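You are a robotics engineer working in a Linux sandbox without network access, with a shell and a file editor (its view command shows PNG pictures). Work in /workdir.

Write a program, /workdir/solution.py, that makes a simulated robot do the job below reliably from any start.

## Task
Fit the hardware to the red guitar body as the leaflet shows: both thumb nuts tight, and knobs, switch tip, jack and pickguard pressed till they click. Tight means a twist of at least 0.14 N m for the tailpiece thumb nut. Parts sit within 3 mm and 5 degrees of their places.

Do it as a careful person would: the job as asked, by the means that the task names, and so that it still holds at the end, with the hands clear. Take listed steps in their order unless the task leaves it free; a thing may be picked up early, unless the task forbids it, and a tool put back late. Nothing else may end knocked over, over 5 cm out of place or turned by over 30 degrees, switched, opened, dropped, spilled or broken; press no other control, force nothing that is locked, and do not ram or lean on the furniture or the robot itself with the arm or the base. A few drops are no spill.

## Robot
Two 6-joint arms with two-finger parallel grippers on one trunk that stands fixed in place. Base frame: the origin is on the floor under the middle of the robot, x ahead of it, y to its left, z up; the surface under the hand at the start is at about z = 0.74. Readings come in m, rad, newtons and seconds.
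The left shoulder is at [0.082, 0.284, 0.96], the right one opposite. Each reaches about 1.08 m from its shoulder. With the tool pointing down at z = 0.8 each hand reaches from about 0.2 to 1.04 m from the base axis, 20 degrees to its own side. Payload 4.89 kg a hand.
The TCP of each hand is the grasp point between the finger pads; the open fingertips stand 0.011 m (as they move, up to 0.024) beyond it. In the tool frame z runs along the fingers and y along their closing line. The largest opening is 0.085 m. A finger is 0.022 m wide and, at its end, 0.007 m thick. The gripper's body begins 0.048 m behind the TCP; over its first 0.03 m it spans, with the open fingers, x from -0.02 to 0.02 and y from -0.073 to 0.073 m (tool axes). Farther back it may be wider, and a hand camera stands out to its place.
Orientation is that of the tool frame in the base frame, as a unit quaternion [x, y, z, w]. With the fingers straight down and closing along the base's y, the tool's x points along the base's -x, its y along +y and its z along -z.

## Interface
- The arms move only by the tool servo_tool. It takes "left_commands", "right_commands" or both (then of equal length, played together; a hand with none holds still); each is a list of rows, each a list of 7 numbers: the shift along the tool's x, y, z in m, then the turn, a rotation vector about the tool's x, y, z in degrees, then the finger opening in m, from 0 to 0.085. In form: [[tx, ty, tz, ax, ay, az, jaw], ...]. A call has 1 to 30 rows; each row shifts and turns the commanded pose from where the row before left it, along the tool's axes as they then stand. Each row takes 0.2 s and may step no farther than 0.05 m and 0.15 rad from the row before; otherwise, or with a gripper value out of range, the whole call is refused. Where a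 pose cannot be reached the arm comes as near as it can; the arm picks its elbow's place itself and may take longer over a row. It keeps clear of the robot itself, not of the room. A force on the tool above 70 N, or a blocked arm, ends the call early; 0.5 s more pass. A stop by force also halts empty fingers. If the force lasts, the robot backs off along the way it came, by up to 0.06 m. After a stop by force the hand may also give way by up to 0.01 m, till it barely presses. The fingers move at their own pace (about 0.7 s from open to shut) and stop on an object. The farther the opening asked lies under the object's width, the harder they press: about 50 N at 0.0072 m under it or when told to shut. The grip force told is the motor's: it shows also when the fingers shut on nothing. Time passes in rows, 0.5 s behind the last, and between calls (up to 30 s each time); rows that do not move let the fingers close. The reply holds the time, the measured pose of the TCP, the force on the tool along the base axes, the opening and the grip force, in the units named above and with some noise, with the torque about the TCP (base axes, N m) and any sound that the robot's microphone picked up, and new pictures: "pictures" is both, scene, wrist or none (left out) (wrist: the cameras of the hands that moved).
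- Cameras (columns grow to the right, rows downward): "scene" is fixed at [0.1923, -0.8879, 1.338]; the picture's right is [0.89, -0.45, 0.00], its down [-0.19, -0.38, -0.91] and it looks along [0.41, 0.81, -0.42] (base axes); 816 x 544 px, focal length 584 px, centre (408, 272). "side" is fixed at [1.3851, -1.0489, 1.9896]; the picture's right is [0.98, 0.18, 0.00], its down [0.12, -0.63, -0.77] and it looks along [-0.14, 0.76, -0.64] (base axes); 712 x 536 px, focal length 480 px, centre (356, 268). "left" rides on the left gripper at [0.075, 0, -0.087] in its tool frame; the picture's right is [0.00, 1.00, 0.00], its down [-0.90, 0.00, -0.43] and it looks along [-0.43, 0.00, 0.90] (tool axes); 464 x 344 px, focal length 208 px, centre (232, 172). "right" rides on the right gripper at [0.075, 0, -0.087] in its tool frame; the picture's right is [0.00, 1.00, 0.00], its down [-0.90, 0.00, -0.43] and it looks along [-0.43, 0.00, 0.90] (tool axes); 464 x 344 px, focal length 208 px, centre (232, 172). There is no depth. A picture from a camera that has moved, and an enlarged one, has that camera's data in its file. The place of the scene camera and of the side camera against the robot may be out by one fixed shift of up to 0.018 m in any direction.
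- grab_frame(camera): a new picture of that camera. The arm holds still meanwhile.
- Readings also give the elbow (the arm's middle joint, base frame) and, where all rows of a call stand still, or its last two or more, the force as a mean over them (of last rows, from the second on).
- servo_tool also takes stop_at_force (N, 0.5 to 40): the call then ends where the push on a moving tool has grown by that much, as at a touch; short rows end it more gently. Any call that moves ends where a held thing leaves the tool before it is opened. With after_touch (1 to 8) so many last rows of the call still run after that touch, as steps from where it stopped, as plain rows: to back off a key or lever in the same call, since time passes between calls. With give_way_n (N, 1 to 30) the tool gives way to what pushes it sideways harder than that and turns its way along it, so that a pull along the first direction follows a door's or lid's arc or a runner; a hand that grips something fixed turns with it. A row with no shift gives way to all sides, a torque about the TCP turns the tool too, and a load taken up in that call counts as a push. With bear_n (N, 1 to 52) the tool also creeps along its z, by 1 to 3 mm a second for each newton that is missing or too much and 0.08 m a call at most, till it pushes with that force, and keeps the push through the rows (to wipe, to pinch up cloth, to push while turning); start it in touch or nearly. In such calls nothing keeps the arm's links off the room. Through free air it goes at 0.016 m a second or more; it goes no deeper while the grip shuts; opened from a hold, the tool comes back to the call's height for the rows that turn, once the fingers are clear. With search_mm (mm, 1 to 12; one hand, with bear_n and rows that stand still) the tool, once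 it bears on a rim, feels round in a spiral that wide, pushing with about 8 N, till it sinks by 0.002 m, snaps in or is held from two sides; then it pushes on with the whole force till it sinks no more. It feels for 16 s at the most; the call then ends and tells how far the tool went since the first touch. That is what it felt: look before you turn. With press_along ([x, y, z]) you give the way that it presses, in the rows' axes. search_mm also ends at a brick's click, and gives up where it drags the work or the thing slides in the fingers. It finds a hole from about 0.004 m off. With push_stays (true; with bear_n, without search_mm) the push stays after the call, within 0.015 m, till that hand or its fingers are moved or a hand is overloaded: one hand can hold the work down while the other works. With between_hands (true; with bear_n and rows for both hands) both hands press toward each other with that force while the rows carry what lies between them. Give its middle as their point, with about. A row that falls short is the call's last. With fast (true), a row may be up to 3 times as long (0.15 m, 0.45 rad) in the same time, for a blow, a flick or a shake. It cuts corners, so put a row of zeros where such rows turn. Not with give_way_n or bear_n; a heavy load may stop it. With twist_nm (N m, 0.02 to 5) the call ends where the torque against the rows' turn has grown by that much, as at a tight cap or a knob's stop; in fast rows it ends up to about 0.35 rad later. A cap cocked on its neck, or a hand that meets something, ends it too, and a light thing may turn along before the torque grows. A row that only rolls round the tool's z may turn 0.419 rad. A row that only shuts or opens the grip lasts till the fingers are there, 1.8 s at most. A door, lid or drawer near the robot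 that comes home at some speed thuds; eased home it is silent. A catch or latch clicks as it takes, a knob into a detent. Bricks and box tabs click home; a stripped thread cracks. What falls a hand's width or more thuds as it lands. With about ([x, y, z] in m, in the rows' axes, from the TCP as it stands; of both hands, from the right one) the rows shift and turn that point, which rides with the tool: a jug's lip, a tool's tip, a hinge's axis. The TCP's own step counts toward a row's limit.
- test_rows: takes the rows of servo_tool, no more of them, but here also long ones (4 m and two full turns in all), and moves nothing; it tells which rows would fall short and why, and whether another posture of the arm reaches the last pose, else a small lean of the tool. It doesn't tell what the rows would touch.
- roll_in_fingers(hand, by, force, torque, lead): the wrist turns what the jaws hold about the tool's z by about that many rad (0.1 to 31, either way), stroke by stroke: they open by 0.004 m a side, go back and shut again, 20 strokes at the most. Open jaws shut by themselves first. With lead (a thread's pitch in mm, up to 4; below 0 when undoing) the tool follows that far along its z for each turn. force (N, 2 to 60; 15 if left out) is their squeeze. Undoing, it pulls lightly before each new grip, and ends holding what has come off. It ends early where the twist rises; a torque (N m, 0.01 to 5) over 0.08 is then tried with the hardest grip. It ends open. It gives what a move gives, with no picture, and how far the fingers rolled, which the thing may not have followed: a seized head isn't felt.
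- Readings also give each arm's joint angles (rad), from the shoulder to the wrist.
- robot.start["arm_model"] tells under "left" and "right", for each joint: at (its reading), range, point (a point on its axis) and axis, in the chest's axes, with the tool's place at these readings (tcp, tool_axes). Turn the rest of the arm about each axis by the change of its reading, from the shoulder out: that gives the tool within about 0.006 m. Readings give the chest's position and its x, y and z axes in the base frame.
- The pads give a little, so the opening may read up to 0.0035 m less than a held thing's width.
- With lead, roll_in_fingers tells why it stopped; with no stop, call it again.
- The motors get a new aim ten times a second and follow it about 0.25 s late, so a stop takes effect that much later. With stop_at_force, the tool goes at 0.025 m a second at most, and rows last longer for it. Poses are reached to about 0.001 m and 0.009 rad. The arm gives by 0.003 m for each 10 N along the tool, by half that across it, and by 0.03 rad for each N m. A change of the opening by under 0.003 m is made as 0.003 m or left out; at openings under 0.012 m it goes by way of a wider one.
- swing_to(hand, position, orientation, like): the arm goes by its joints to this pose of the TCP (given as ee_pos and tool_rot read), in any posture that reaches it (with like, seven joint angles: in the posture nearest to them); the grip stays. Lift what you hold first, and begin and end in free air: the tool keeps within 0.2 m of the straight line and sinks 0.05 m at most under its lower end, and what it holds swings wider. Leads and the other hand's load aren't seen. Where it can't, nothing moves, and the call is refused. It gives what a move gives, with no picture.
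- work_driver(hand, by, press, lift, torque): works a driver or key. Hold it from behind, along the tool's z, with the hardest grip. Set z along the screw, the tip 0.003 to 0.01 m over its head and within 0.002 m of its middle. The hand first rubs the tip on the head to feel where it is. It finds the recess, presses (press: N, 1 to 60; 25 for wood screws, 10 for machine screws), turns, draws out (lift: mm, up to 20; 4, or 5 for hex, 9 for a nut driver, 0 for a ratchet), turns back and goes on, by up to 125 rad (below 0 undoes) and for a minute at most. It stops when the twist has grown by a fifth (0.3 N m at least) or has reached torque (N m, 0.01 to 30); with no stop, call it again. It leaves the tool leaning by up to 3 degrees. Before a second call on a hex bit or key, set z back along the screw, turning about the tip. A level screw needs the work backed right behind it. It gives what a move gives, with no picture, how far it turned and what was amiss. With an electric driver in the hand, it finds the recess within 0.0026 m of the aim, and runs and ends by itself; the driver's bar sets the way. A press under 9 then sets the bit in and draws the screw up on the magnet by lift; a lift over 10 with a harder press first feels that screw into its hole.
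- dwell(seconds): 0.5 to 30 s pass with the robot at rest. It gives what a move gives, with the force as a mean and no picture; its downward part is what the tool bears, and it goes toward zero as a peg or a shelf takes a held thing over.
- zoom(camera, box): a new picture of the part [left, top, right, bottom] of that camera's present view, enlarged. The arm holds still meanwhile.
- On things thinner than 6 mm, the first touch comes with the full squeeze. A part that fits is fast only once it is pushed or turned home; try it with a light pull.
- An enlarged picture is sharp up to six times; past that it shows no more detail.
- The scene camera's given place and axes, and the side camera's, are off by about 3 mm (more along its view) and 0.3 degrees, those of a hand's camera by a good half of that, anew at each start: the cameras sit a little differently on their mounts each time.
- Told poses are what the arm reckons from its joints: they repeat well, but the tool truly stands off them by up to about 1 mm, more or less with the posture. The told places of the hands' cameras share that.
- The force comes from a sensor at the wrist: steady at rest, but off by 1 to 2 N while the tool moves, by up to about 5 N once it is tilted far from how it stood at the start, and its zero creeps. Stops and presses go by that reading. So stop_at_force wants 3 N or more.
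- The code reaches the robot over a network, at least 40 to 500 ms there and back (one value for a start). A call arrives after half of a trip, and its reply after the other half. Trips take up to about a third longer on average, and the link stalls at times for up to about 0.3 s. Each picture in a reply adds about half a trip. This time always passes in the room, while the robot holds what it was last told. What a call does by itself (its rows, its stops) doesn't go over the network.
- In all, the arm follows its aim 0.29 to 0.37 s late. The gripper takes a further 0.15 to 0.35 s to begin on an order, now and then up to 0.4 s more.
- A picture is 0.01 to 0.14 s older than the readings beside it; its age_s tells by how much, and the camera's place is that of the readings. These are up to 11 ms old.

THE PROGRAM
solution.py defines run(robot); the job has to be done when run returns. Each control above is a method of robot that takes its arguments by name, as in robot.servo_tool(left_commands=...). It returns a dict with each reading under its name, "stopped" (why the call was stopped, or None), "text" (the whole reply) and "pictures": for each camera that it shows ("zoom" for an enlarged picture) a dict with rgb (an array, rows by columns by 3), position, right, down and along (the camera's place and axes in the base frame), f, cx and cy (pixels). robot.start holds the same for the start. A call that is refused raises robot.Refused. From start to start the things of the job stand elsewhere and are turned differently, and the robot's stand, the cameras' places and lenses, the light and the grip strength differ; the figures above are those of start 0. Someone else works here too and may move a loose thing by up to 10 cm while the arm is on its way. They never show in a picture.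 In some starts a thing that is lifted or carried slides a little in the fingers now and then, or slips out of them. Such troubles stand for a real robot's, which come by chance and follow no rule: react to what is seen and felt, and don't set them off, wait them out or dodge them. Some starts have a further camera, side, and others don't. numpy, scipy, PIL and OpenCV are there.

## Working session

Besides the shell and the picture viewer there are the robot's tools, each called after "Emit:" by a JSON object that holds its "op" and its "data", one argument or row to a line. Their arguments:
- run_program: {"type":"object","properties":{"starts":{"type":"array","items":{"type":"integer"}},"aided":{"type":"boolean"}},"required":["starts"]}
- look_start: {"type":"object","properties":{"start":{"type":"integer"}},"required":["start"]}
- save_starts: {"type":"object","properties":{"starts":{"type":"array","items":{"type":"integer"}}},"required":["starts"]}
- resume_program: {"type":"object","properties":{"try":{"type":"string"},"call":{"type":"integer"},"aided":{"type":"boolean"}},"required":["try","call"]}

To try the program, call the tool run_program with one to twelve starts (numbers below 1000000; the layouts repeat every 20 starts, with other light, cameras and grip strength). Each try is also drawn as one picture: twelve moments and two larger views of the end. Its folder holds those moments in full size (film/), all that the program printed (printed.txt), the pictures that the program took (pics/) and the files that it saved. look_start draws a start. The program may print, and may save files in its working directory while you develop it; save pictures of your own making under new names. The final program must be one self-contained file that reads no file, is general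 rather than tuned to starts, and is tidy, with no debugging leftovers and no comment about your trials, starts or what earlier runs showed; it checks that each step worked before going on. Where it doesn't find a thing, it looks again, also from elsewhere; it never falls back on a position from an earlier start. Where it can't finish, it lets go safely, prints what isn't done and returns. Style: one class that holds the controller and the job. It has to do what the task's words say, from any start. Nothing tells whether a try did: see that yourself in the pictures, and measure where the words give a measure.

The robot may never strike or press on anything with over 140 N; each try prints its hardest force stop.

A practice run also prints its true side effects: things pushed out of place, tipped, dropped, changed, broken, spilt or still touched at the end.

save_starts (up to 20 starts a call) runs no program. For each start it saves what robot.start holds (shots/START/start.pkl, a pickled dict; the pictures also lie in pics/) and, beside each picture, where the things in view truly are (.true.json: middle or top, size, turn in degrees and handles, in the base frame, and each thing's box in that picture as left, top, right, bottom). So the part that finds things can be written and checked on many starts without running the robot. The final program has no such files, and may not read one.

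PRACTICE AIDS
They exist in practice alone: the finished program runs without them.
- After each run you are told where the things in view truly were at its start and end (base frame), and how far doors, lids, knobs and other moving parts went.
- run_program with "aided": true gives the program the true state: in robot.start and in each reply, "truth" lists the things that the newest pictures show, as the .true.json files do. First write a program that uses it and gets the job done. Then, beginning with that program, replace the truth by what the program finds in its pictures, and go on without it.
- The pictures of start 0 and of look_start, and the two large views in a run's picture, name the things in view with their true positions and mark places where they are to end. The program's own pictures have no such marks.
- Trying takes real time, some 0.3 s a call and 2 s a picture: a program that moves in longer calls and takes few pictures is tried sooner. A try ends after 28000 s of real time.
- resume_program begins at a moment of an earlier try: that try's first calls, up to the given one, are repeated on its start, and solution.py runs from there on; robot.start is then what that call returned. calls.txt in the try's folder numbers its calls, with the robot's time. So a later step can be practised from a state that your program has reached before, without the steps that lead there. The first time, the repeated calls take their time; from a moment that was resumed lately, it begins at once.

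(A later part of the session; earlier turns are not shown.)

Emit:
{"op": "run_program", "data": {
  "starts": [460,454,462,465,466,471]
}}

```text
start 460: the program ran to its end; ended at 1943 s after 931 calls; force stops 0; side effects: none; picture: runs/045_start460/film.png
truly, at the start (base frame, m): cream bar pickup middle [0.781, 0.289, 0.761], turned 77.0 degrees; black bar pickup middle [0.912, 0.309, 0.757], turned 129.0 degrees; six-saddle bridge middle [0.568, 0.178, 0.755], turned 157.0 degrees; stop tailpiece middle [0.73, 0.373, 0.754], turned -145.0 degrees; control plate middle [0.83, -0.325, 0.764], turned -90.0 degrees; amber control knob middle [0.913, -0.309, 0.748], turned -95.0 degrees; amber control knob middle [0.786, -0.301, 0.757], turned 148.0 degrees; amber control knob middle [0.671, -0.26, 0.757], turned 97.0 degrees; tailpiece thumb nut middle [0.557, 0.262, 0.754], turned -99.0 degrees; tailpiece thumb nut middle [0.567, 0.403, 0.75], turned -175.0 degrees; switch tip middle [0.542, -0.395, 0.746], turned 133.0 degrees; output jack cup middle [0.577, -0.167, 0.762], turned 95.0 degrees; raised pickguard middle [0.659, -0.422, 0.753], turned -55.0 degrees; guitar work board middle [0.715, -0.01, 0.752], turned -90.0 degrees; half-size guitar body middle [0.734, -0.005, 0.779], turned -90.0 degrees
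truly, at the end (base frame, m): cream bar pickup middle [0.734, -0.086, 0.784], turned 91.0 degrees; black bar pickup middle [0.733, 0.003, 0.784], turned 91.0 degrees; six-saddle bridge middle [0.733, 0.044, 0.798], turned -89.0 degrees; stop tailpiece middle [0.732, 0.088, 0.795], turned -89.0 degrees; control plate middle [0.643, 0.068, 0.788], turned -89.0 degrees; amber control knob middle [0.643, 0.047, 0.799], turned 177.0 degrees; amber control knob middle [0.642, 0.113, 0.799], turned -178.0 degrees; amber control knob middle [0.642, 0.08, 0.799], turned 176.0 degrees; tailpiece thumb nut middle [0.773, 0.088, 0.806], turned -132.0 degrees; tailpiece thumb nut middle [0.691, 0.087, 0.806], turned -49.0 degrees; switch tip middle [0.643, 0.018, 0.803], turned 89.0 degrees; output jack cup middle [0.711, 0.141, 0.783], turned 136.0 degrees; raised pickguard middle [0.663, -0.076, 0.788], turned -89.0 degrees
Trying again: the control plate is no longer where it was.
Trying again: the control plate does not sit right.
All the hardware is fitted.

start 454: the program ran to its end; ended at 1854 s after 902 calls; force stops 0; side effects: none; picture: runs/045_start454/film.png
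truly, at the start (base frame, m): cream bar pickup middle [0.972, 0.382, 0.752], turned -65.0 degrees; black bar pickup middle [0.854, 0.47, 0.761], turned 180.0 degrees; six-saddle bridge middle [0.606, 0.41, 0.755], turned -101.0 degrees; stop tailpiece middle [0.759, 0.453, 0.754], turned 46.0 degrees; control plate middle [0.89, -0.187, 0.763], turned 2.0 degrees; amber control knob middle [0.775, -0.178, 0.757], turned 18.0 degrees; amber control knob middle [0.791, -0.226, 0.757], turned -135.0 degrees; amber control knob middle [0.66, -0.269, 0.757], turned 180.0 degrees; tailpiece thumb nut middle [0.559, 0.343, 0.754], turned 10.0 degrees; tailpiece thumb nut middle [0.58, 0.473, 0.754], turned -47.0 degrees; switch tip middle [0.685, -0.121, 0.755], turned -25.0 degrees; output jack cup middle [0.7, -0.322, 0.753], turned 159.0 degrees; raised pickguard middle [0.588, -0.274, 0.757], turned 91.0 degrees; guitar work board middle [0.715, 0.09, 0.752], turned -90.0 degrees; half-size guitar body middle [0.734, 0.095, 0.779], turned -90.0 degrees; blue patch plug middle [0.805, 0.532, 0.747], turned -90.0 degrees
truly, at the end (base frame, m): cream bar pickup middle [0.735, 0.015, 0.784], turned -90.0 degrees; black bar pickup middle [0.735, 0.105, 0.784], turned 90.0 degrees; six-saddle bridge middle [0.735, 0.144, 0.798], turned -90.0 degrees; stop tailpiece middle [0.735, 0.188, 0.795], turned 90.0 degrees; control plate middle [0.645, 0.17, 0.788], turned -90.0 degrees; amber control knob middle [0.645, 0.215, 0.799], turned 58.0 degrees; amber control knob middle [0.645, 0.182, 0.799], turned -97.0 degrees; amber control knob middle [0.645, 0.149, 0.799], turned -140.0 degrees; tailpiece thumb nut middle [0.776, 0.189, 0.806], turned -3.0 degrees; tailpiece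 thumb nut middle [0.694, 0.189, 0.806], turned -63.0 degrees; switch tip middle [0.645, 0.12, 0.803], turned -80.0 degrees; output jack cup middle [0.714, 0.243, 0.783], turned 136.0 degrees; raised pickguard middle [0.664, 0.025, 0.788], turned -90.0 degrees
Trying again: the cream pickup is no longer where it was.
Trying again: the cream pickup is not where it was expected.
All the hardware is fitted.

start 462: the program ran to its end; ended at 1730 s after 831 calls; force stops 0; side effects: none; picture: runs/045_start462/film.png
truly, at the start (base frame, m): cream bar pickup middle [0.862, 0.246, 0.761], turned 11.0 degrees; black bar pickup middle [0.791, 0.365, 0.761], turned -176.0 degrees; six-saddle bridge middle [0.675, 0.268, 0.755], turned -177.0 degrees; stop tailpiece middle [0.558, 0.295, 0.754], turned 119.0 degrees; control plate middle [0.97, -0.298, 0.755], turned 129.0 degrees; amber control knob middle [0.841, -0.269, 0.757], turned 123.0 degrees; amber control knob middle [0.76, -0.325, 0.757], turned -90.0 degrees; amber control knob middle [0.722, -0.404, 0.757], turned -62.0 degrees; tailpiece thumb nut middle [0.542, 0.162, 0.75], turned 95.0 degrees; tailpiece thumb nut middle [0.643, 0.259, 0.754], turned -84.0 degrees; switch tip middle [0.792, -0.334, 0.755], turned 127.0 degrees; output jack cup middle [0.672, -0.261, 0.762], turned 158.0 degrees; raised pickguard middle [0.573, -0.35, 0.757], turned -45.0 degrees; blue patch plug middle [0.805, 0.432, 0.747], turned -90.0 degrees; blue patch plug middle [0.805, 0.474, 0.747], turned -90.0 degrees; red patch plug middle [0.805, 0.516, 0.747], turned -90.0 degrees
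truly, at the end (base frame, m): cream bar pickup middle [0.735, -0.085, 0.784], turned 90.0 degrees; black bar pickup middle [0.735, 0.005, 0.784], turned -90.0 degrees; six-saddle bridge middle [0.735, 0.045, 0.798], turned -90.0 degrees; stop tailpiece middle [0.735, 0.089, 0.795], turned 90.0 degrees; control plate middle [0.645, 0.069, 0.788], turned -90.0 degrees; amber control knob middle [0.645, 0.081, 0.799], turned 172.0 degrees; amber control knob middle [0.645, 0.048, 0.799], turned -50.0 degrees; amber control knob middle [0.645, 0.114, 0.799], turned -24.0 degrees; tailpiece thumb nut middle [0.694, 0.089, 0.806], turned 11.0 degrees; tailpiece thumb nut middle [0.776, 0.089, 0.806], turned -106.0 degrees; switch tip middle [0.645, 0.019, 0.803], turned 111.0 degrees; output jack cup middle [0.714, 0.143, 0.783], turned -165.0 degrees; raised pickguard middle [0.664, -0.074, 0.788], turned -90.0 degrees
All the hardware is fitted.

start 465: the program ran to its end; ended at 2107 s after 1200 calls; force stops 0; side effects: none; picture: runs/045_start465/film.png
truly, at the start (base frame, m): cream bar pickup middle [0.939, 0.239, 0.761], turned -57.0 degrees; black bar pickup middle [0.936, 0.365, 0.761], turned -176.0 degrees; six-saddle bridge middle [0.659, 0.37, 0.755], turned -60.0 degrees; stop tailpiece middle [0.803, 0.235, 0.754], turned 118.0 degrees; control plate middle [0.955, -0.275, 0.764], turned -135.0 degrees; amber control knob middle [0.86, -0.265, 0.757], turned -90.0 degrees; amber control knob middle [0.86, -0.325, 0.757], turned -90.0 degrees; amber control knob middle [0.788, -0.236, 0.757], turned -167.0 degrees; tailpiece thumb nut middle [0.714, 0.239, 0.754], turned 81.0 degrees; tailpiece thumb nut middle [0.642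, 0.278, 0.75], turned 94.0 degrees; switch tip middle [0.706, -0.238, 0.755], turned 28.0 degrees; output jack cup middle [0.96, -0.369, 0.762], turned 136.0 degrees; raised pickguard middle [0.686, -0.34, 0.759], turned -165.0 degrees; guitar work board middle [0.815, -0.01, 0.752], turned -90.0 degrees; half-size guitar body middle [0.834, -0.005, 0.779], turned -90.0 degrees; blue patch plug middle [0.905, 0.432, 0.747], turned -90.0 degrees
truly, at the end (base frame, m): cream bar pickup middle [0.835, -0.085, 0.784], turned 90.0 degrees; black bar pickup middle [0.835, 0.005, 0.784], turned -90.0 degrees; six-saddle bridge middle [0.835, 0.045, 0.798], turned -90.0 degrees; stop tailpiece middle [0.835, 0.089, 0.795], turned 91.0 degrees; control plate middle [0.746, 0.07, 0.788], turned -90.0 degrees; amber control knob middle [0.746, 0.082, 0.799], turned -53.0 degrees; amber control knob middle [0.746, 0.115, 0.799], turned -78.0 degrees; amber control knob middle [0.746, 0.049, 0.799], turned -108.0 degrees; tailpiece thumb nut middle [0.876, 0.089, 0.806], turned 92.0 degrees; tailpiece thumb nut middle [0.794, 0.089, 0.806], turned -162.0 degrees; switch tip middle [0.746, 0.02, 0.803], turned -40.0 degrees; output jack cup middle [0.815, 0.143, 0.783], turned 120.0 degrees; raised pickguard middle [0.764, -0.074, 0.788], turned -90.0 degrees
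Trying again: the cream pickup slipped as it was lifted.
Trying again: the thumb nut slipped as it was lifted.
Trying again: the right hand was stopped: stopped in row 14 (right hand): the held thing left the tool; the commanded pose is now the measured one.
Trying again: the fingers missed the pickguard.
All the hardware is fitted.

start 466: the program ran to its end; ended at 1707 s after 914 calls; force stops 0; side effects: none; picture: runs/045_start466/film.png
truly, at the start (base frame, m): cream bar pickup middle [0.821, 0.177, 0.761], turned -85.0 degrees; black bar pickup middle [0.885, 0.301, 0.759], turned 156.0 degrees; six-saddle bridge middle [0.56, 0.245, 0.755], turned -138.0 degrees; stop tailpiece middle [0.717, 0.324, 0.754], turned -116.0 degrees; control plate middle [0.85, -0.347, 0.764], turned -73.0 degrees; amber control knob middle [0.76, -0.315, 0.757], turned -90.0 degrees; amber control knob middle [0.968, -0.332, 0.748], turned 23.0 degrees; amber control knob middle [0.698, -0.381, 0.757], turned -169.0 degrees; tailpiece thumb nut middle [0.561, 0.312, 0.754], turned -173.0 degrees; tailpiece thumb nut middle [0.729, 0.211, 0.754], turned 139.0 degrees; switch tip middle [0.714, -0.296, 0.755], turned -132.0 degrees; output jack cup middle [0.815, -0.48, 0.755], turned -59.0 degrees; raised pickguard middle [0.566, -0.143, 0.757], turned -83.0 degrees; guitar work board middle [0.715, -0.06, 0.752], turned -90.0 degrees; half-size guitar body middle [0.734, -0.055, 0.779], turned -90.0 degrees; blue patch plug middle [0.805, 0.382, 0.747], turned -90.0 degrees
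truly, at the end (base frame, m): cream bar pickup middle [0.735, -0.135, 0.784], turned -90.0 degrees; black bar pickup middle [0.735, -0.045, 0.784], turned 90.0 degrees; six-saddle bridge middle [0.735, -0.005, 0.798], turned -90.0 degrees; stop tailpiece middle [0.735, 0.039, 0.795], turned -89.0 degrees; control plate middle [0.645, 0.02, 0.788], turned -90.0 degrees; amber control knob middle [0.645, 0.065, 0.799], turned -66.0 degrees; amber control knob middle [0.645, -0.001, 0.799], turned 26.0 degrees; amber control knob middle [0.645, 0.032, 0.799], turned -60.0 degrees; tailpiece thumb nut middle [0.775, 0.039, 0.806], turned 162.0 degrees; tailpiece thumb nut middle [0.693, 0.039, 0.806], turned 82.0 degrees; switch tip middle [0.645, -0.03, 0.803], turned -36.0 degrees; output jack cup middle [0.714, 0.093, 0.783], turned -104.0 degrees; raised pickguard middle [0.664, -0.124, 0.788], turned -90.0 degrees
Trying again: the fingers missed the thumb nut.
Trying again: the thumb nut is not where it was expected.
All the hardware is fitted.

start 471: the program ran to its end; ended at 2040 s after 1028 calls; force stops 0; side effects: none; picture: runs/045_start471/film.png
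truly, at the start (base frame, m): cream bar pickup middle [0.81, 0.245, 0.761], turned -87.0 degrees; black bar pickup middle [0.89, 0.329, 0.759], turned 102.0 degrees; six-saddle bridge middle [0.599, 0.291, 0.755], turned 127.0 degrees; stop tailpiece middle [0.545, 0.177, 0.752], turned 150.0 degrees; control plate middle [0.853, -0.297, 0.764], turned -163.0 degrees; amber control knob middle [0.76, -0.265, 0.757], turned -90.0 degrees; amber control knob middle [0.76, -0.325, 0.757], turned -90.0 degrees; amber control knob middle [0.697, -0.377, 0.757], turned -10.0 degrees; tailpiece thumb nut middle [0.56, 0.401, 0.75], turned -2.0 degrees; tailpiece thumb nut middle [0.725, 0.304, 0.754], turned -105.0 degrees; switch tip middle [0.729, -0.3, 0.755], turned 87.0 degrees; output jack cup middle [0.544, -0.083, 0.753], turned 50.0 degrees; raised pickguard middle [0.557, -0.253, 0.754], turned -80.0 degrees; blue patch plug middle [0.805, 0.432, 0.747], turned -90.0 degrees; half-size guitar body middle [0.734, -0.005, 0.779], turned -90.0 degrees; guitar work board middle [0.715, -0.01, 0.752], turned -90.0 degrees
truly, at the end (base frame, m): cream bar pickup middle [0.735, -0.085, 0.784], turned -90.0 degrees; black bar pickup middle [0.735, 0.005, 0.784], turned 90.0 degrees; six-saddle bridge middle [0.735, 0.045, 0.798], turned -90.0 degrees; stop tailpiece middle [0.735, 0.089, 0.795], turned 90.0 degrees; control plate middle [0.645, 0.07, 0.788], turned -90.0 degrees; amber control knob middle [0.645, 0.082, 0.799], turned -52.0 degrees; amber control knob middle [0.645, 0.049, 0.799], turned -51.0 degrees; amber control knob middle [0.645, 0.115, 0.799], turned 24.0 degrees; tailpiece thumb nut middle [0.693, 0.089, 0.806], turned -17.0 degrees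; tailpiece thumb nut middle [0.775, 0.09, 0.806], turned -127.0 degrees; switch tip middle [0.645, 0.02, 0.803], turned 49.0 degrees; output jack cup middle [0.714, 0.143, 0.783], turned 44.0 degrees; raised pickguard middle [0.664, -0.074, 0.788], turned -89.0 degrees
Trying again: the left hand was stopped: stopped in row 9 (left hand): the held thing left the tool; the commanded pose is now the measured one.
Trying again: the left hand was stopped: stopped in row 7 (left hand): the held thing left the tool; the commanded pose is now the measured one.
Trying again: the bridge slipped as it was lifted.
All the hardware is fitted.
```

Emit:
{"op": "run_program", "data": {
  "starts": [463,464,472,476,477,481]
}}

```text
start 463: the program ran to its end; ended at 2196 s after 1078 calls; force stops 0; side effects: none; picture: runs/046_start463/film.png
truly, at the start (base frame, m): cream bar pickup middle [1.013, 0.284, 0.752], turned -59.0 degrees; black bar pickup middle [0.822, 0.363, 0.761], turned -23.0 degrees; six-saddle bridge middle [0.694, 0.259, 0.755], turned -76.0 degrees; stop tailpiece middle [0.625, 0.16, 0.754], turned 1.0 degrees; control plate middle [0.935, -0.294, 0.763], turned 178.0 degrees; amber control knob middle [0.81, -0.265, 0.757], turned -90.0 degrees; amber control knob middle [0.841, -0.332, 0.757], turned 92.0 degrees; amber control knob middle [0.774, -0.421, 0.752], turned 7.0 degrees; tailpiece thumb nut middle [0.64, 0.343, 0.754], turned -77.0 degrees; tailpiece thumb nut middle [0.595, 0.388, 0.75], turned 88.0 degrees; switch tip middle [0.951, -0.357, 0.746], turned -90.0 degrees; output jack cup middle [0.613, -0.143, 0.762], turned -90.0 degrees; raised pickguard middle [0.608, -0.357, 0.753], turned -59.0 degrees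; half-size guitar body middle [0.784, -0.005, 0.779], turned -90.0 degrees; blue patch plug middle [0.855, 0.432, 0.747], turned -90.0 degrees; blue patch plug middle [0.855, 0.474, 0.747], turned -90.0 degrees
truly, at the end (base frame, m): cream bar pickup middle [0.785, -0.085, 0.784], turned -90.0 degrees; black bar pickup middle [0.785, 0.004, 0.784], turned -90.0 degrees; six-saddle bridge middle [0.785, 0.045, 0.798], turned -90.0 degrees; stop tailpiece middle [0.785, 0.089, 0.795], turned 90.0 degrees; control plate middle [0.696, 0.069, 0.788], turned -90.0 degrees; amber control knob middle [0.696, 0.114, 0.799], turned -50.0 degrees; amber control knob middle [0.696, 0.081, 0.799], turned 132.0 degrees; amber control knob middle [0.696, 0.048, 0.799], turned 128.0 degrees; tailpiece thumb nut middle [0.826, 0.089, 0.806], turned -106.0 degrees; tailpiece thumb nut middle [0.744, 0.089, 0.806], turned 83.0 degrees; switch tip middle [0.696, 0.019, 0.803], turned -96.0 degrees; output jack cup middle [0.765, 0.143, 0.783], turned -45.0 degrees; raised pickguard middle [0.714, -0.074, 0.788], turned -90.0 degrees
Trying again: the cream pickup does not sit right.
Trying again: the thumb nut is not where it was expected.
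Trying again: the right hand cannot reach its goal.
Trying again: the control plate is no longer where it was.
Trying again: the control plate is not where it was expected.
Trying again: the right hand was stopped: stopped in row 4 (right hand): the held thing left the tool; the commanded pose is now the measured one.
All the hardware is fitted.

start 464: the program ran to its end; ended at 1716 s after 917 calls; force stops 0; side effects: none; picture: runs/046_start464/film.png
truly, at the start (base frame, m): cream bar pickup middle [0.895, 0.198, 0.752], turned -4.0 degrees; black bar pickup middle [0.884, 0.333, 0.76], turned -76.0 degrees; six-saddle bridge middle [0.75, 0.355, 0.755], turned 118.0 degrees; stop tailpiece middle [0.55, 0.348, 0.753], turned -40.0 degrees; control plate middle [0.83, -0.325, 0.764], turned -90.0 degrees; amber control knob middle [0.959, -0.273, 0.748], turned 177.0 degrees; amber control knob middle [0.771, -0.272, 0.757], turned 79.0 degrees; amber control knob middle [0.667, -0.423, 0.748], turned 84.0 degrees; tailpiece thumb nut middle [0.591, 0.282, 0.754], turned -89.0 degrees; tailpiece thumb nut middle [0.684, 0.355, 0.754], turned 83.0 degrees; switch tip middle [0.882, -0.399, 0.746], turned 92.0 degrees; output jack cup middle [0.709, -0.254, 0.762], turned 25.0 degrees; raised pickguard middle [0.552, -0.405, 0.749], turned -46.0 degrees; blue patch plug middle [0.805, 0.432, 0.747], turned -90.0 degrees; blue patch plug middle [0.805, 0.474, 0.747], turned -90.0 degrees; red patch plug middle [0.805, 0.516, 0.747], turned -90.0 degrees
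truly, at the end (base frame, m): cream bar pickup middle [0.735, -0.085, 0.784], turned 90.0 degrees; black bar pickup middle [0.734, 0.005, 0.784], turned -90.0 degrees; six-saddle bridge middle [0.734, 0.045, 0.798], turned 90.0 degrees; stop tailpiece middle [0.734, 0.089, 0.795], turned -90.0 degrees; control plate middle [0.646, 0.069, 0.788], turned -90.0 degrees; amber control knob middle [0.646, 0.048, 0.799], turned -171.0 degrees; amber control knob middle [0.645, 0.081, 0.799], turned 123.0 degrees; amber control knob middle [0.645, 0.114, 0.799], turned -148.0 degrees; tailpiece thumb nut middle [0.775, 0.089, 0.806], turned -106.0 degrees; tailpiece thumb nut middle [0.693, 0.089, 0.806], turned 42.0 degrees; switch tip middle [0.646, 0.019, 0.803], turned 94.0 degrees; output jack cup middle [0.714, 0.143, 0.783], turned 75.0 degrees; raised pickguard middle [0.664, -0.074, 0.788], turned -90.0 degrees
Trying again: the control plate does not sit right.
All the hardware is fitted.

start 472: the program ran to its end; ended at 1920 s after 920 calls; force stops 0; side effects: none; picture: runs/046_start472/film.png
truly, at the start (base frame, m): cream bar pickup middle [0.844, 0.28, 0.761], turned 92.0 degrees; black bar pickup middle [0.846, 0.36, 0.761], turned 23.0 degrees; six-saddle bridge middle [0.582, 0.141, 0.755], turned -1.0 degrees; stop tailpiece middle [0.685, 0.262, 0.754], turned 136.0 degrees; control plate middle [0.906, -0.33, 0.761], turned 133.0 degrees; amber control knob middle [0.76, -0.265, 0.757], turned -90.0 degrees; amber control knob middle [0.798, -0.295, 0.757], turned 155.0 degrees; amber control knob middle [0.692, -0.232, 0.757], turned 36.0 degrees; tailpiece thumb nut middle [0.605, 0.318, 0.754], turned 87.0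 degrees; tailpiece thumb nut middle [0.758, 0.372, 0.754], turned 47.0 degrees; switch tip middle [0.841, -0.426, 0.746], turned -82.0 degrees; output jack cup middle [0.564, -0.253, 0.762], turned 64.0 degrees; raised pickguard middle [0.59, -0.378, 0.757], turned -54.0 degrees; blue patch plug middle [0.805, 0.432, 0.747], turned -90.0 degrees; blue patch plug middle [0.805, 0.474, 0.747], turned -90.0 degrees; red patch plug middle [0.805, 0.516, 0.747], turned -90.0 degrees
truly, at the end (base frame, m): cream bar pickup middle [0.735, -0.086, 0.784], turned 90.0 degrees; black bar pickup middle [0.735, 0.005, 0.784], turned 90.0 degrees; six-saddle bridge middle [0.734, 0.045, 0.798], turned 90.0 degrees; stop tailpiece middle [0.734, 0.089, 0.795], turned 90.0 degrees; control plate middle [0.645, 0.069, 0.788], turned -90.0 degrees; amber control knob middle [0.645, 0.081, 0.799], turned -51.0 degrees; amber control knob middle [0.645, 0.048, 0.799], turned -153.0 degrees; amber control knob middle [0.645, 0.114, 0.799], turned 74.0 degrees; tailpiece thumb nut middle [0.693, 0.089, 0.806], turned 62.0 degrees; tailpiece thumb nut middle [0.775, 0.089, 0.806], turned 5.0 degrees; switch tip middle [0.645, 0.019, 0.804], turned -168.0 degrees; output jack cup middle [0.714, 0.143, 0.783], turned 75.0 degrees; raised pickguard middle [0.664, -0.074, 0.788], turned -89.0 degrees
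Trying again: the bridge is no longer where it was.
Trying again: the thumb nut is not where it was expected.
All the hardware is fitted.

start 476: the program ran to its end; ended at 1689 s after 816 calls; force stops 0; side effects: none; picture: runs/046_start476/film.png
truly, at the start (base frame, m): cream bar pickup middle [0.86, 0.345, 0.761], turned -87.0 degrees; black bar pickup middle [0.921, 0.422, 0.761], turned 81.0 degrees; six-saddle bridge middle [0.625, 0.406, 0.755], turned 102.0 degrees; stop tailpiece middle [0.886, 0.489, 0.754], turned -103.0 degrees; control plate middle [0.88, -0.225, 0.764], turned -90.0 degrees; amber control knob middle [0.968, -0.185, 0.748], turned -82.0 degrees; amber control knob middle [0.81, -0.225, 0.757], turned -90.0 degrees; amber control knob middle [0.767, -0.229, 0.757], turned -6.0 degrees; tailpiece thumb nut middle [0.787, 0.33, 0.754], turned 69.0 degrees; tailpiece thumb nut middle [0.72, 0.351, 0.754], turned 107.0 degrees; switch tip middle [0.689, -0.261, 0.755], turned -36.0 degrees; output jack cup middle [0.593, -0.145, 0.753], turned -126.0 degrees; raised pickguard middle [0.613, -0.245, 0.758], turned 78.0 degrees; guitar work board middle [0.765, 0.09, 0.752], turned -90.0 degrees; half-size guitar body middle [0.784, 0.095, 0.779], turned -90.0 degrees
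truly, at the end (base frame, m): cream bar pickup middle [0.785, 0.014, 0.784], turned -90.0 degrees; black bar pickup middle [0.785, 0.104, 0.784], turned 90.0 degrees; six-saddle bridge middle [0.785, 0.144, 0.798], turned 90.0 degrees; stop tailpiece middle [0.786, 0.188, 0.795], turned -90.0 degrees; control plate middle [0.696, 0.17, 0.788], turned -90.0 degrees; amber control knob middle [0.696, 0.149, 0.799], turned -26.0 degrees; amber control knob middle [0.696, 0.215, 0.799], turned -66.0 degrees; amber control knob middle [0.696, 0.182, 0.799], turned 80.0 degrees; tailpiece thumb nut middle [0.744, 0.188, 0.806], turned 41.0 degrees; tailpiece thumb nut middle [0.826, 0.189, 0.806], turned 86.0 degrees; switch tip middle [0.696, 0.12, 0.803], turned -121.0 degrees; output jack cup middle [0.765, 0.242, 0.783], turned -165.0 degrees; raised pickguard middle [0.715, 0.025, 0.788], turned -90.0 degrees
All the hardware is fitted.

start 477: the program ran to its end; ended at 1642 s after 846 calls; force stops 0; side effects: none; picture: runs/046_start477/film.png
truly, at the start (base frame, m): cream bar pickup middle [0.847, 0.205, 0.761], turned -34.0 degrees; black bar pickup middle [0.945, 0.266, 0.757], turned 8.0 degrees; six-saddle bridge middle [0.641, 0.209, 0.755], turned 104.0 degrees; stop tailpiece middle [0.676, 0.339, 0.754], turned 99.0 degrees; control plate middle [0.955, -0.334, 0.761], turned 12.0 degrees; amber control knob middle [0.819, -0.332, 0.757], turned -89.0 degrees; amber control knob middle [0.858, -0.351, 0.757], turned 176.0 degrees; amber control knob middle [0.709, -0.473, 0.753], turned -99.0 degrees; tailpiece thumb nut middle [0.788, 0.291, 0.754], turned 50.0 degrees; tailpiece thumb nut middle [0.612, 0.278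, 0.754], turned 15.0 degrees; switch tip middle [0.611, -0.283, 0.755], turned 46.0 degrees; output jack cup middle [0.946, -0.471, 0.752], turned 59.0 degrees; raised pickguard middle [0.706, -0.35, 0.758], turned 161.0 degrees; blue patch plug middle [0.855, 0.382, 0.747], turned -90.0 degrees; blue patch plug middle [0.855, 0.424, 0.747], turned -90.0 degrees; red patch plug middle [0.855, 0.466, 0.747], turned -90.0 degrees
truly, at the end (base frame, m): cream bar pickup middle [0.785, -0.135, 0.784], turned -90.0 degrees; black bar pickup middle [0.784, -0.045, 0.784], turned 90.0 degrees; six-saddle bridge middle [0.785, -0.005, 0.798], turned 90.0 degrees; stop tailpiece middle [0.785, 0.039, 0.795], turned 90.0 degrees; control plate middle [0.696, 0.019, 0.788], turned -90.0 degrees; amber control knob middle [0.696, 0.064, 0.799], turned -63.0 degrees; amber control knob middle [0.696, 0.031, 0.799], turned -129.0 degrees; amber control knob middle [0.696, -0.002, 0.799], turned -55.0 degrees; tailpiece thumb nut middle [0.743, 0.039, 0.806], turned 27.0 degrees; tailpiece thumb nut middle [0.825, 0.039, 0.806], turned -16.0 degrees; switch tip middle [0.696, -0.031, 0.803], turned -63.0 degrees; output jack cup middle [0.764, 0.093, 0.783], turned 120.0 degrees; raised pickguard middle [0.714, -0.124, 0.788], turned -90.0 degrees
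Trying again: the fingers missed the pickguard.
All the hardware is fitted.

start 481: the program ran to its end; ended at 1675 s after 849 calls; force stops 0; side effects: none; picture: runs/046_start481/film.png
truly, at the start (base frame, m): cream bar pickup middle [0.772, 0.317, 0.761], turned -165.0 degrees; black bar pickup middle [0.924, 0.267, 0.752], turned 90.0 degrees; six-saddle bridge middle [0.549, -0.007, 0.754], turned -153.0 degrees; stop tailpiece middle [0.571, 0.372, 0.754], turned -79.0 degrees; control plate middle [0.83, -0.325, 0.764], turned -90.0 degrees; amber control knob middle [0.767, -0.296, 0.757], turned -40.0 degrees; amber control knob middle [0.963, -0.266, 0.748], turned -92.0 degrees; amber control knob middle [0.87, -0.421, 0.748], turned 171.0 degrees; tailpiece thumb nut middle [0.547, 0.128, 0.75], turned 13.0 degrees; tailpiece thumb nut middle [0.575, 0.319, 0.754], turned 119.0 degrees; switch tip middle [0.584, -0.145, 0.755], turned 92.0 degrees; output jack cup middle [0.721, -0.31, 0.762], turned 6.0 degrees; raised pickguard middle [0.619, -0.417, 0.753], turned 48.0 degrees; guitar work board middle [0.715, -0.01, 0.752], turned -90.0 degrees; half-size guitar body middle [0.734, -0.005, 0.779], turned -90.0 degrees; blue patch plug middle [0.805, 0.432, 0.747], turned -90.0 degrees
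truly, at the end (base frame, m): cream bar pickup middle [0.735, -0.085, 0.784], turned -90.0 degrees; black bar pickup middle [0.735, 0.005, 0.784], turned 90.0 degrees; six-saddle bridge middle [0.734, 0.045, 0.798], turned 90.0 degrees; stop tailpiece middle [0.735, 0.089, 0.795], turned -90.0 degrees; control plate middle [0.645, 0.07, 0.788], turned -90.0 degrees; amber control knob middle [0.645, 0.115, 0.799], turned 1.0 degrees; amber control knob middle [0.645, 0.082, 0.799], turned -72.0 degrees; amber control knob middle [0.645, 0.049, 0.799], turned -52.0 degrees; tailpiece thumb nut middle [0.694, 0.089, 0.806], turned -33.0 degrees; tailpiece thumb nut middle [0.776, 0.089, 0.806], turned 99.0 degrees; switch tip middle [0.645, 0.02, 0.803], turned -107.0 degrees; output jack cup middle [0.715, 0.143, 0.783], turned 15.0 degrees; raised pickguard middle [0.664, -0.074, 0.788], turned -90.0 degrees
Trying again: the control plate is no longer where it was.
Trying again: the control plate is not where it was expected.
All the hardware is fitted.
```

```bash
cd /workdir && cmp solution.py dev/final_v4.py && echo same && python3 -m py_compile solution.py && wc -l solution.py && grep -nE "open\(|pickle|truth|np\.load|imwrite|\.save\(" solution.py | head; ls runs | tail -14; for d in runs/045_* runs/046_*; do echo "== $d"; cat $d/printed.txt | tail -14; done
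```

```text
same
2442 solution.py
044_start440
045_start454
045_start460
045_start462
045_start465
045_start466
045_start471
046_start463
046_start464
046_start472
046_start476
046_start477
046_start481
snap440
== runs/045_start454
Trying again: the cream pickup is no longer where it was.
Trying again: the cream pickup is not where it was expected.
All the hardware is fitted.
== runs/045_start460
Trying again: the control plate is no longer where it was.
Trying again: the control plate does not sit right.
All the hardware is fitted.
== runs/045_start462
All the hardware is fitted.
== runs/045_start465
Trying again: the cream pickup slipped as it was lifted.
Trying again: the thumb nut slipped as it was lifted.
Trying again: the right hand was stopped: stopped in row 14 (right hand): the held thing left the tool; the commanded pose is now the measured one.
Trying again: the fingers missed the pickguard.
All the hardware is fitted.
== runs/045_start466
Trying again: the fingers missed the thumb nut.
Trying again: the thumb nut is not where it was expected.
All the hardware is fitted.
== runs/045_start471
Trying again: the left hand was stopped: stopped in row 9 (left hand): the held thing left the tool; the commanded pose is now the measured one.
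Trying again: the left hand was stopped: stopped in row 7 (left hand): the held thing left the tool; the commanded pose is now the measured one.
Trying again: the bridge slipped as it was lifted.
All the hardware is fitted.
== runs/046_start463
Trying again: the cream pickup does not sit right.
Trying again: the thumb nut is not where it was expected.
Trying again: the right hand cannot reach its goal.
Trying again: the control plate is no longer where it was.
Trying again: the control plate is not where it was expected.
Trying again: the right hand was stopped: stopped in row 4 (right hand): the held thing left the tool; the commanded pose is now the measured one.
All the hardware is fitted.
== runs/046_start464
Trying again: the control plate does not sit right.
All the hardware is fitted.
== runs/046_start472
Trying again: the bridge is no longer where it was.
Trying again: the thumb nut is not where it was expected.
All the hardware is fitted.
== runs/046_start476
All the hardware is fitted.
== runs/046_start477
Trying again: the fingers missed the pickguard.
All the hardware is fitted.
== runs/046_start481
Trying again: the control plate is no longer where it was.
Trying again: the control plate is not where it was expected.
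All the hardware is fitted.
```

```bash
cd /workdir && ls runs/046_start463 runs/045_start465
```

```text
runs/045_start465:
calls.txt
film
film.png
pics
printed.txt
solution.py

runs/046_start463:
calls.txt
film
film.png
pics
printed.txt
solution.py
```

```bash
cd /workdir && TZ=UTC ls -l --time-style=full-iso solution.py dev/final_v4.py runs/04[3-6]_*/printed.txt | awk '{print $6,$7,$9}'
```

```text
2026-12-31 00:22:06.119472256 dev/final_v4.py
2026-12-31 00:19:19.710828739 runs/044_start440/printed.txt
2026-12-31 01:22:51.822989528 runs/045_start454/printed.txt
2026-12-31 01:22:56.818989739 runs/045_start460/printed.txt
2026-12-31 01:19:07.986980087 runs/045_start462/printed.txt
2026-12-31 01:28:15.884850511 runs/045_start465/printed.txt
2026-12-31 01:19:15.358980398 runs/045_start466/printed.txt
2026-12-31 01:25:00.782994967 runs/045_start471/printed.txt
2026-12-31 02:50:31.829415582 runs/046_start463/printed.txt
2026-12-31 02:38:16.955180390 runs/046_start464/printed.txt
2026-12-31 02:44:22.267295670 runs/046_start472/printed.txt
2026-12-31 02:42:41.247851346 runs/046_start476/printed.txt
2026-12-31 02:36:26.209100137 runs/046_start477/printed.txt
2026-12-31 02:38:35.787181185 runs/046_start481/printed.txt
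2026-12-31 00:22:06.038835755 solution.py
```

View /workdir/runs/046_start463/film.png

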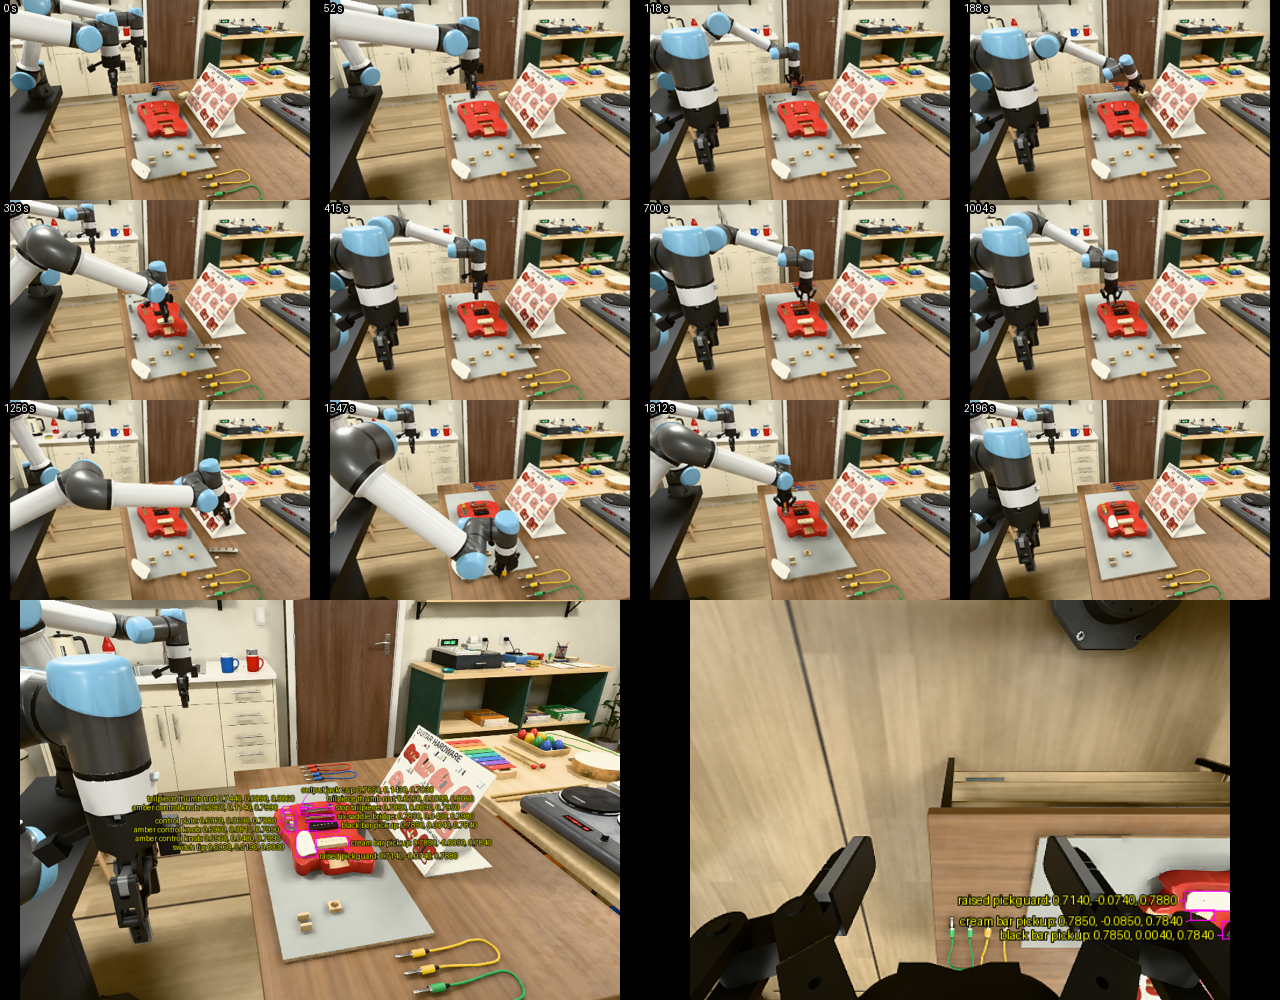

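View /workdir/runs/045_start465/film.png

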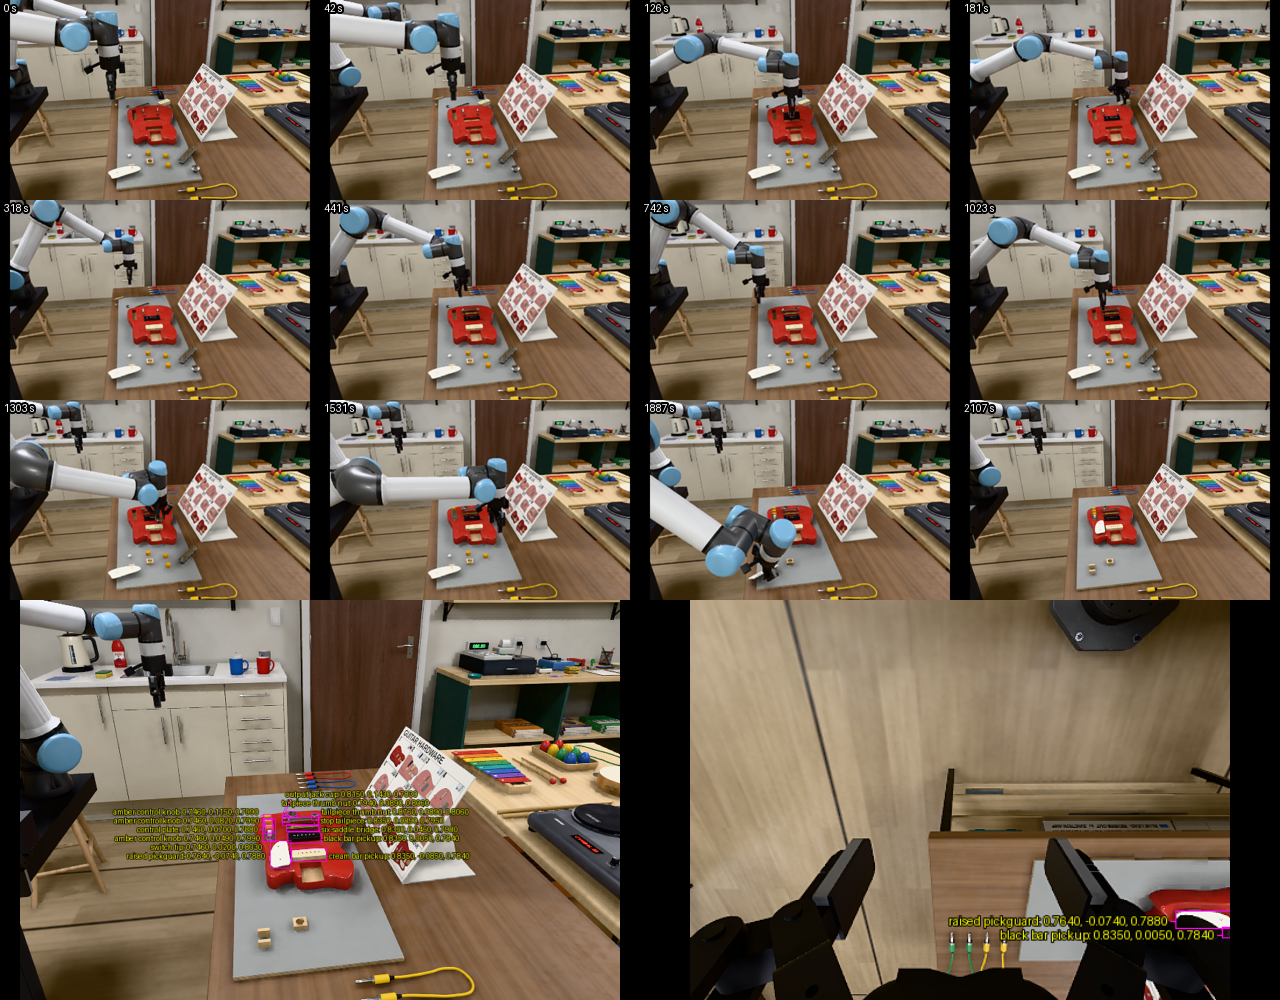

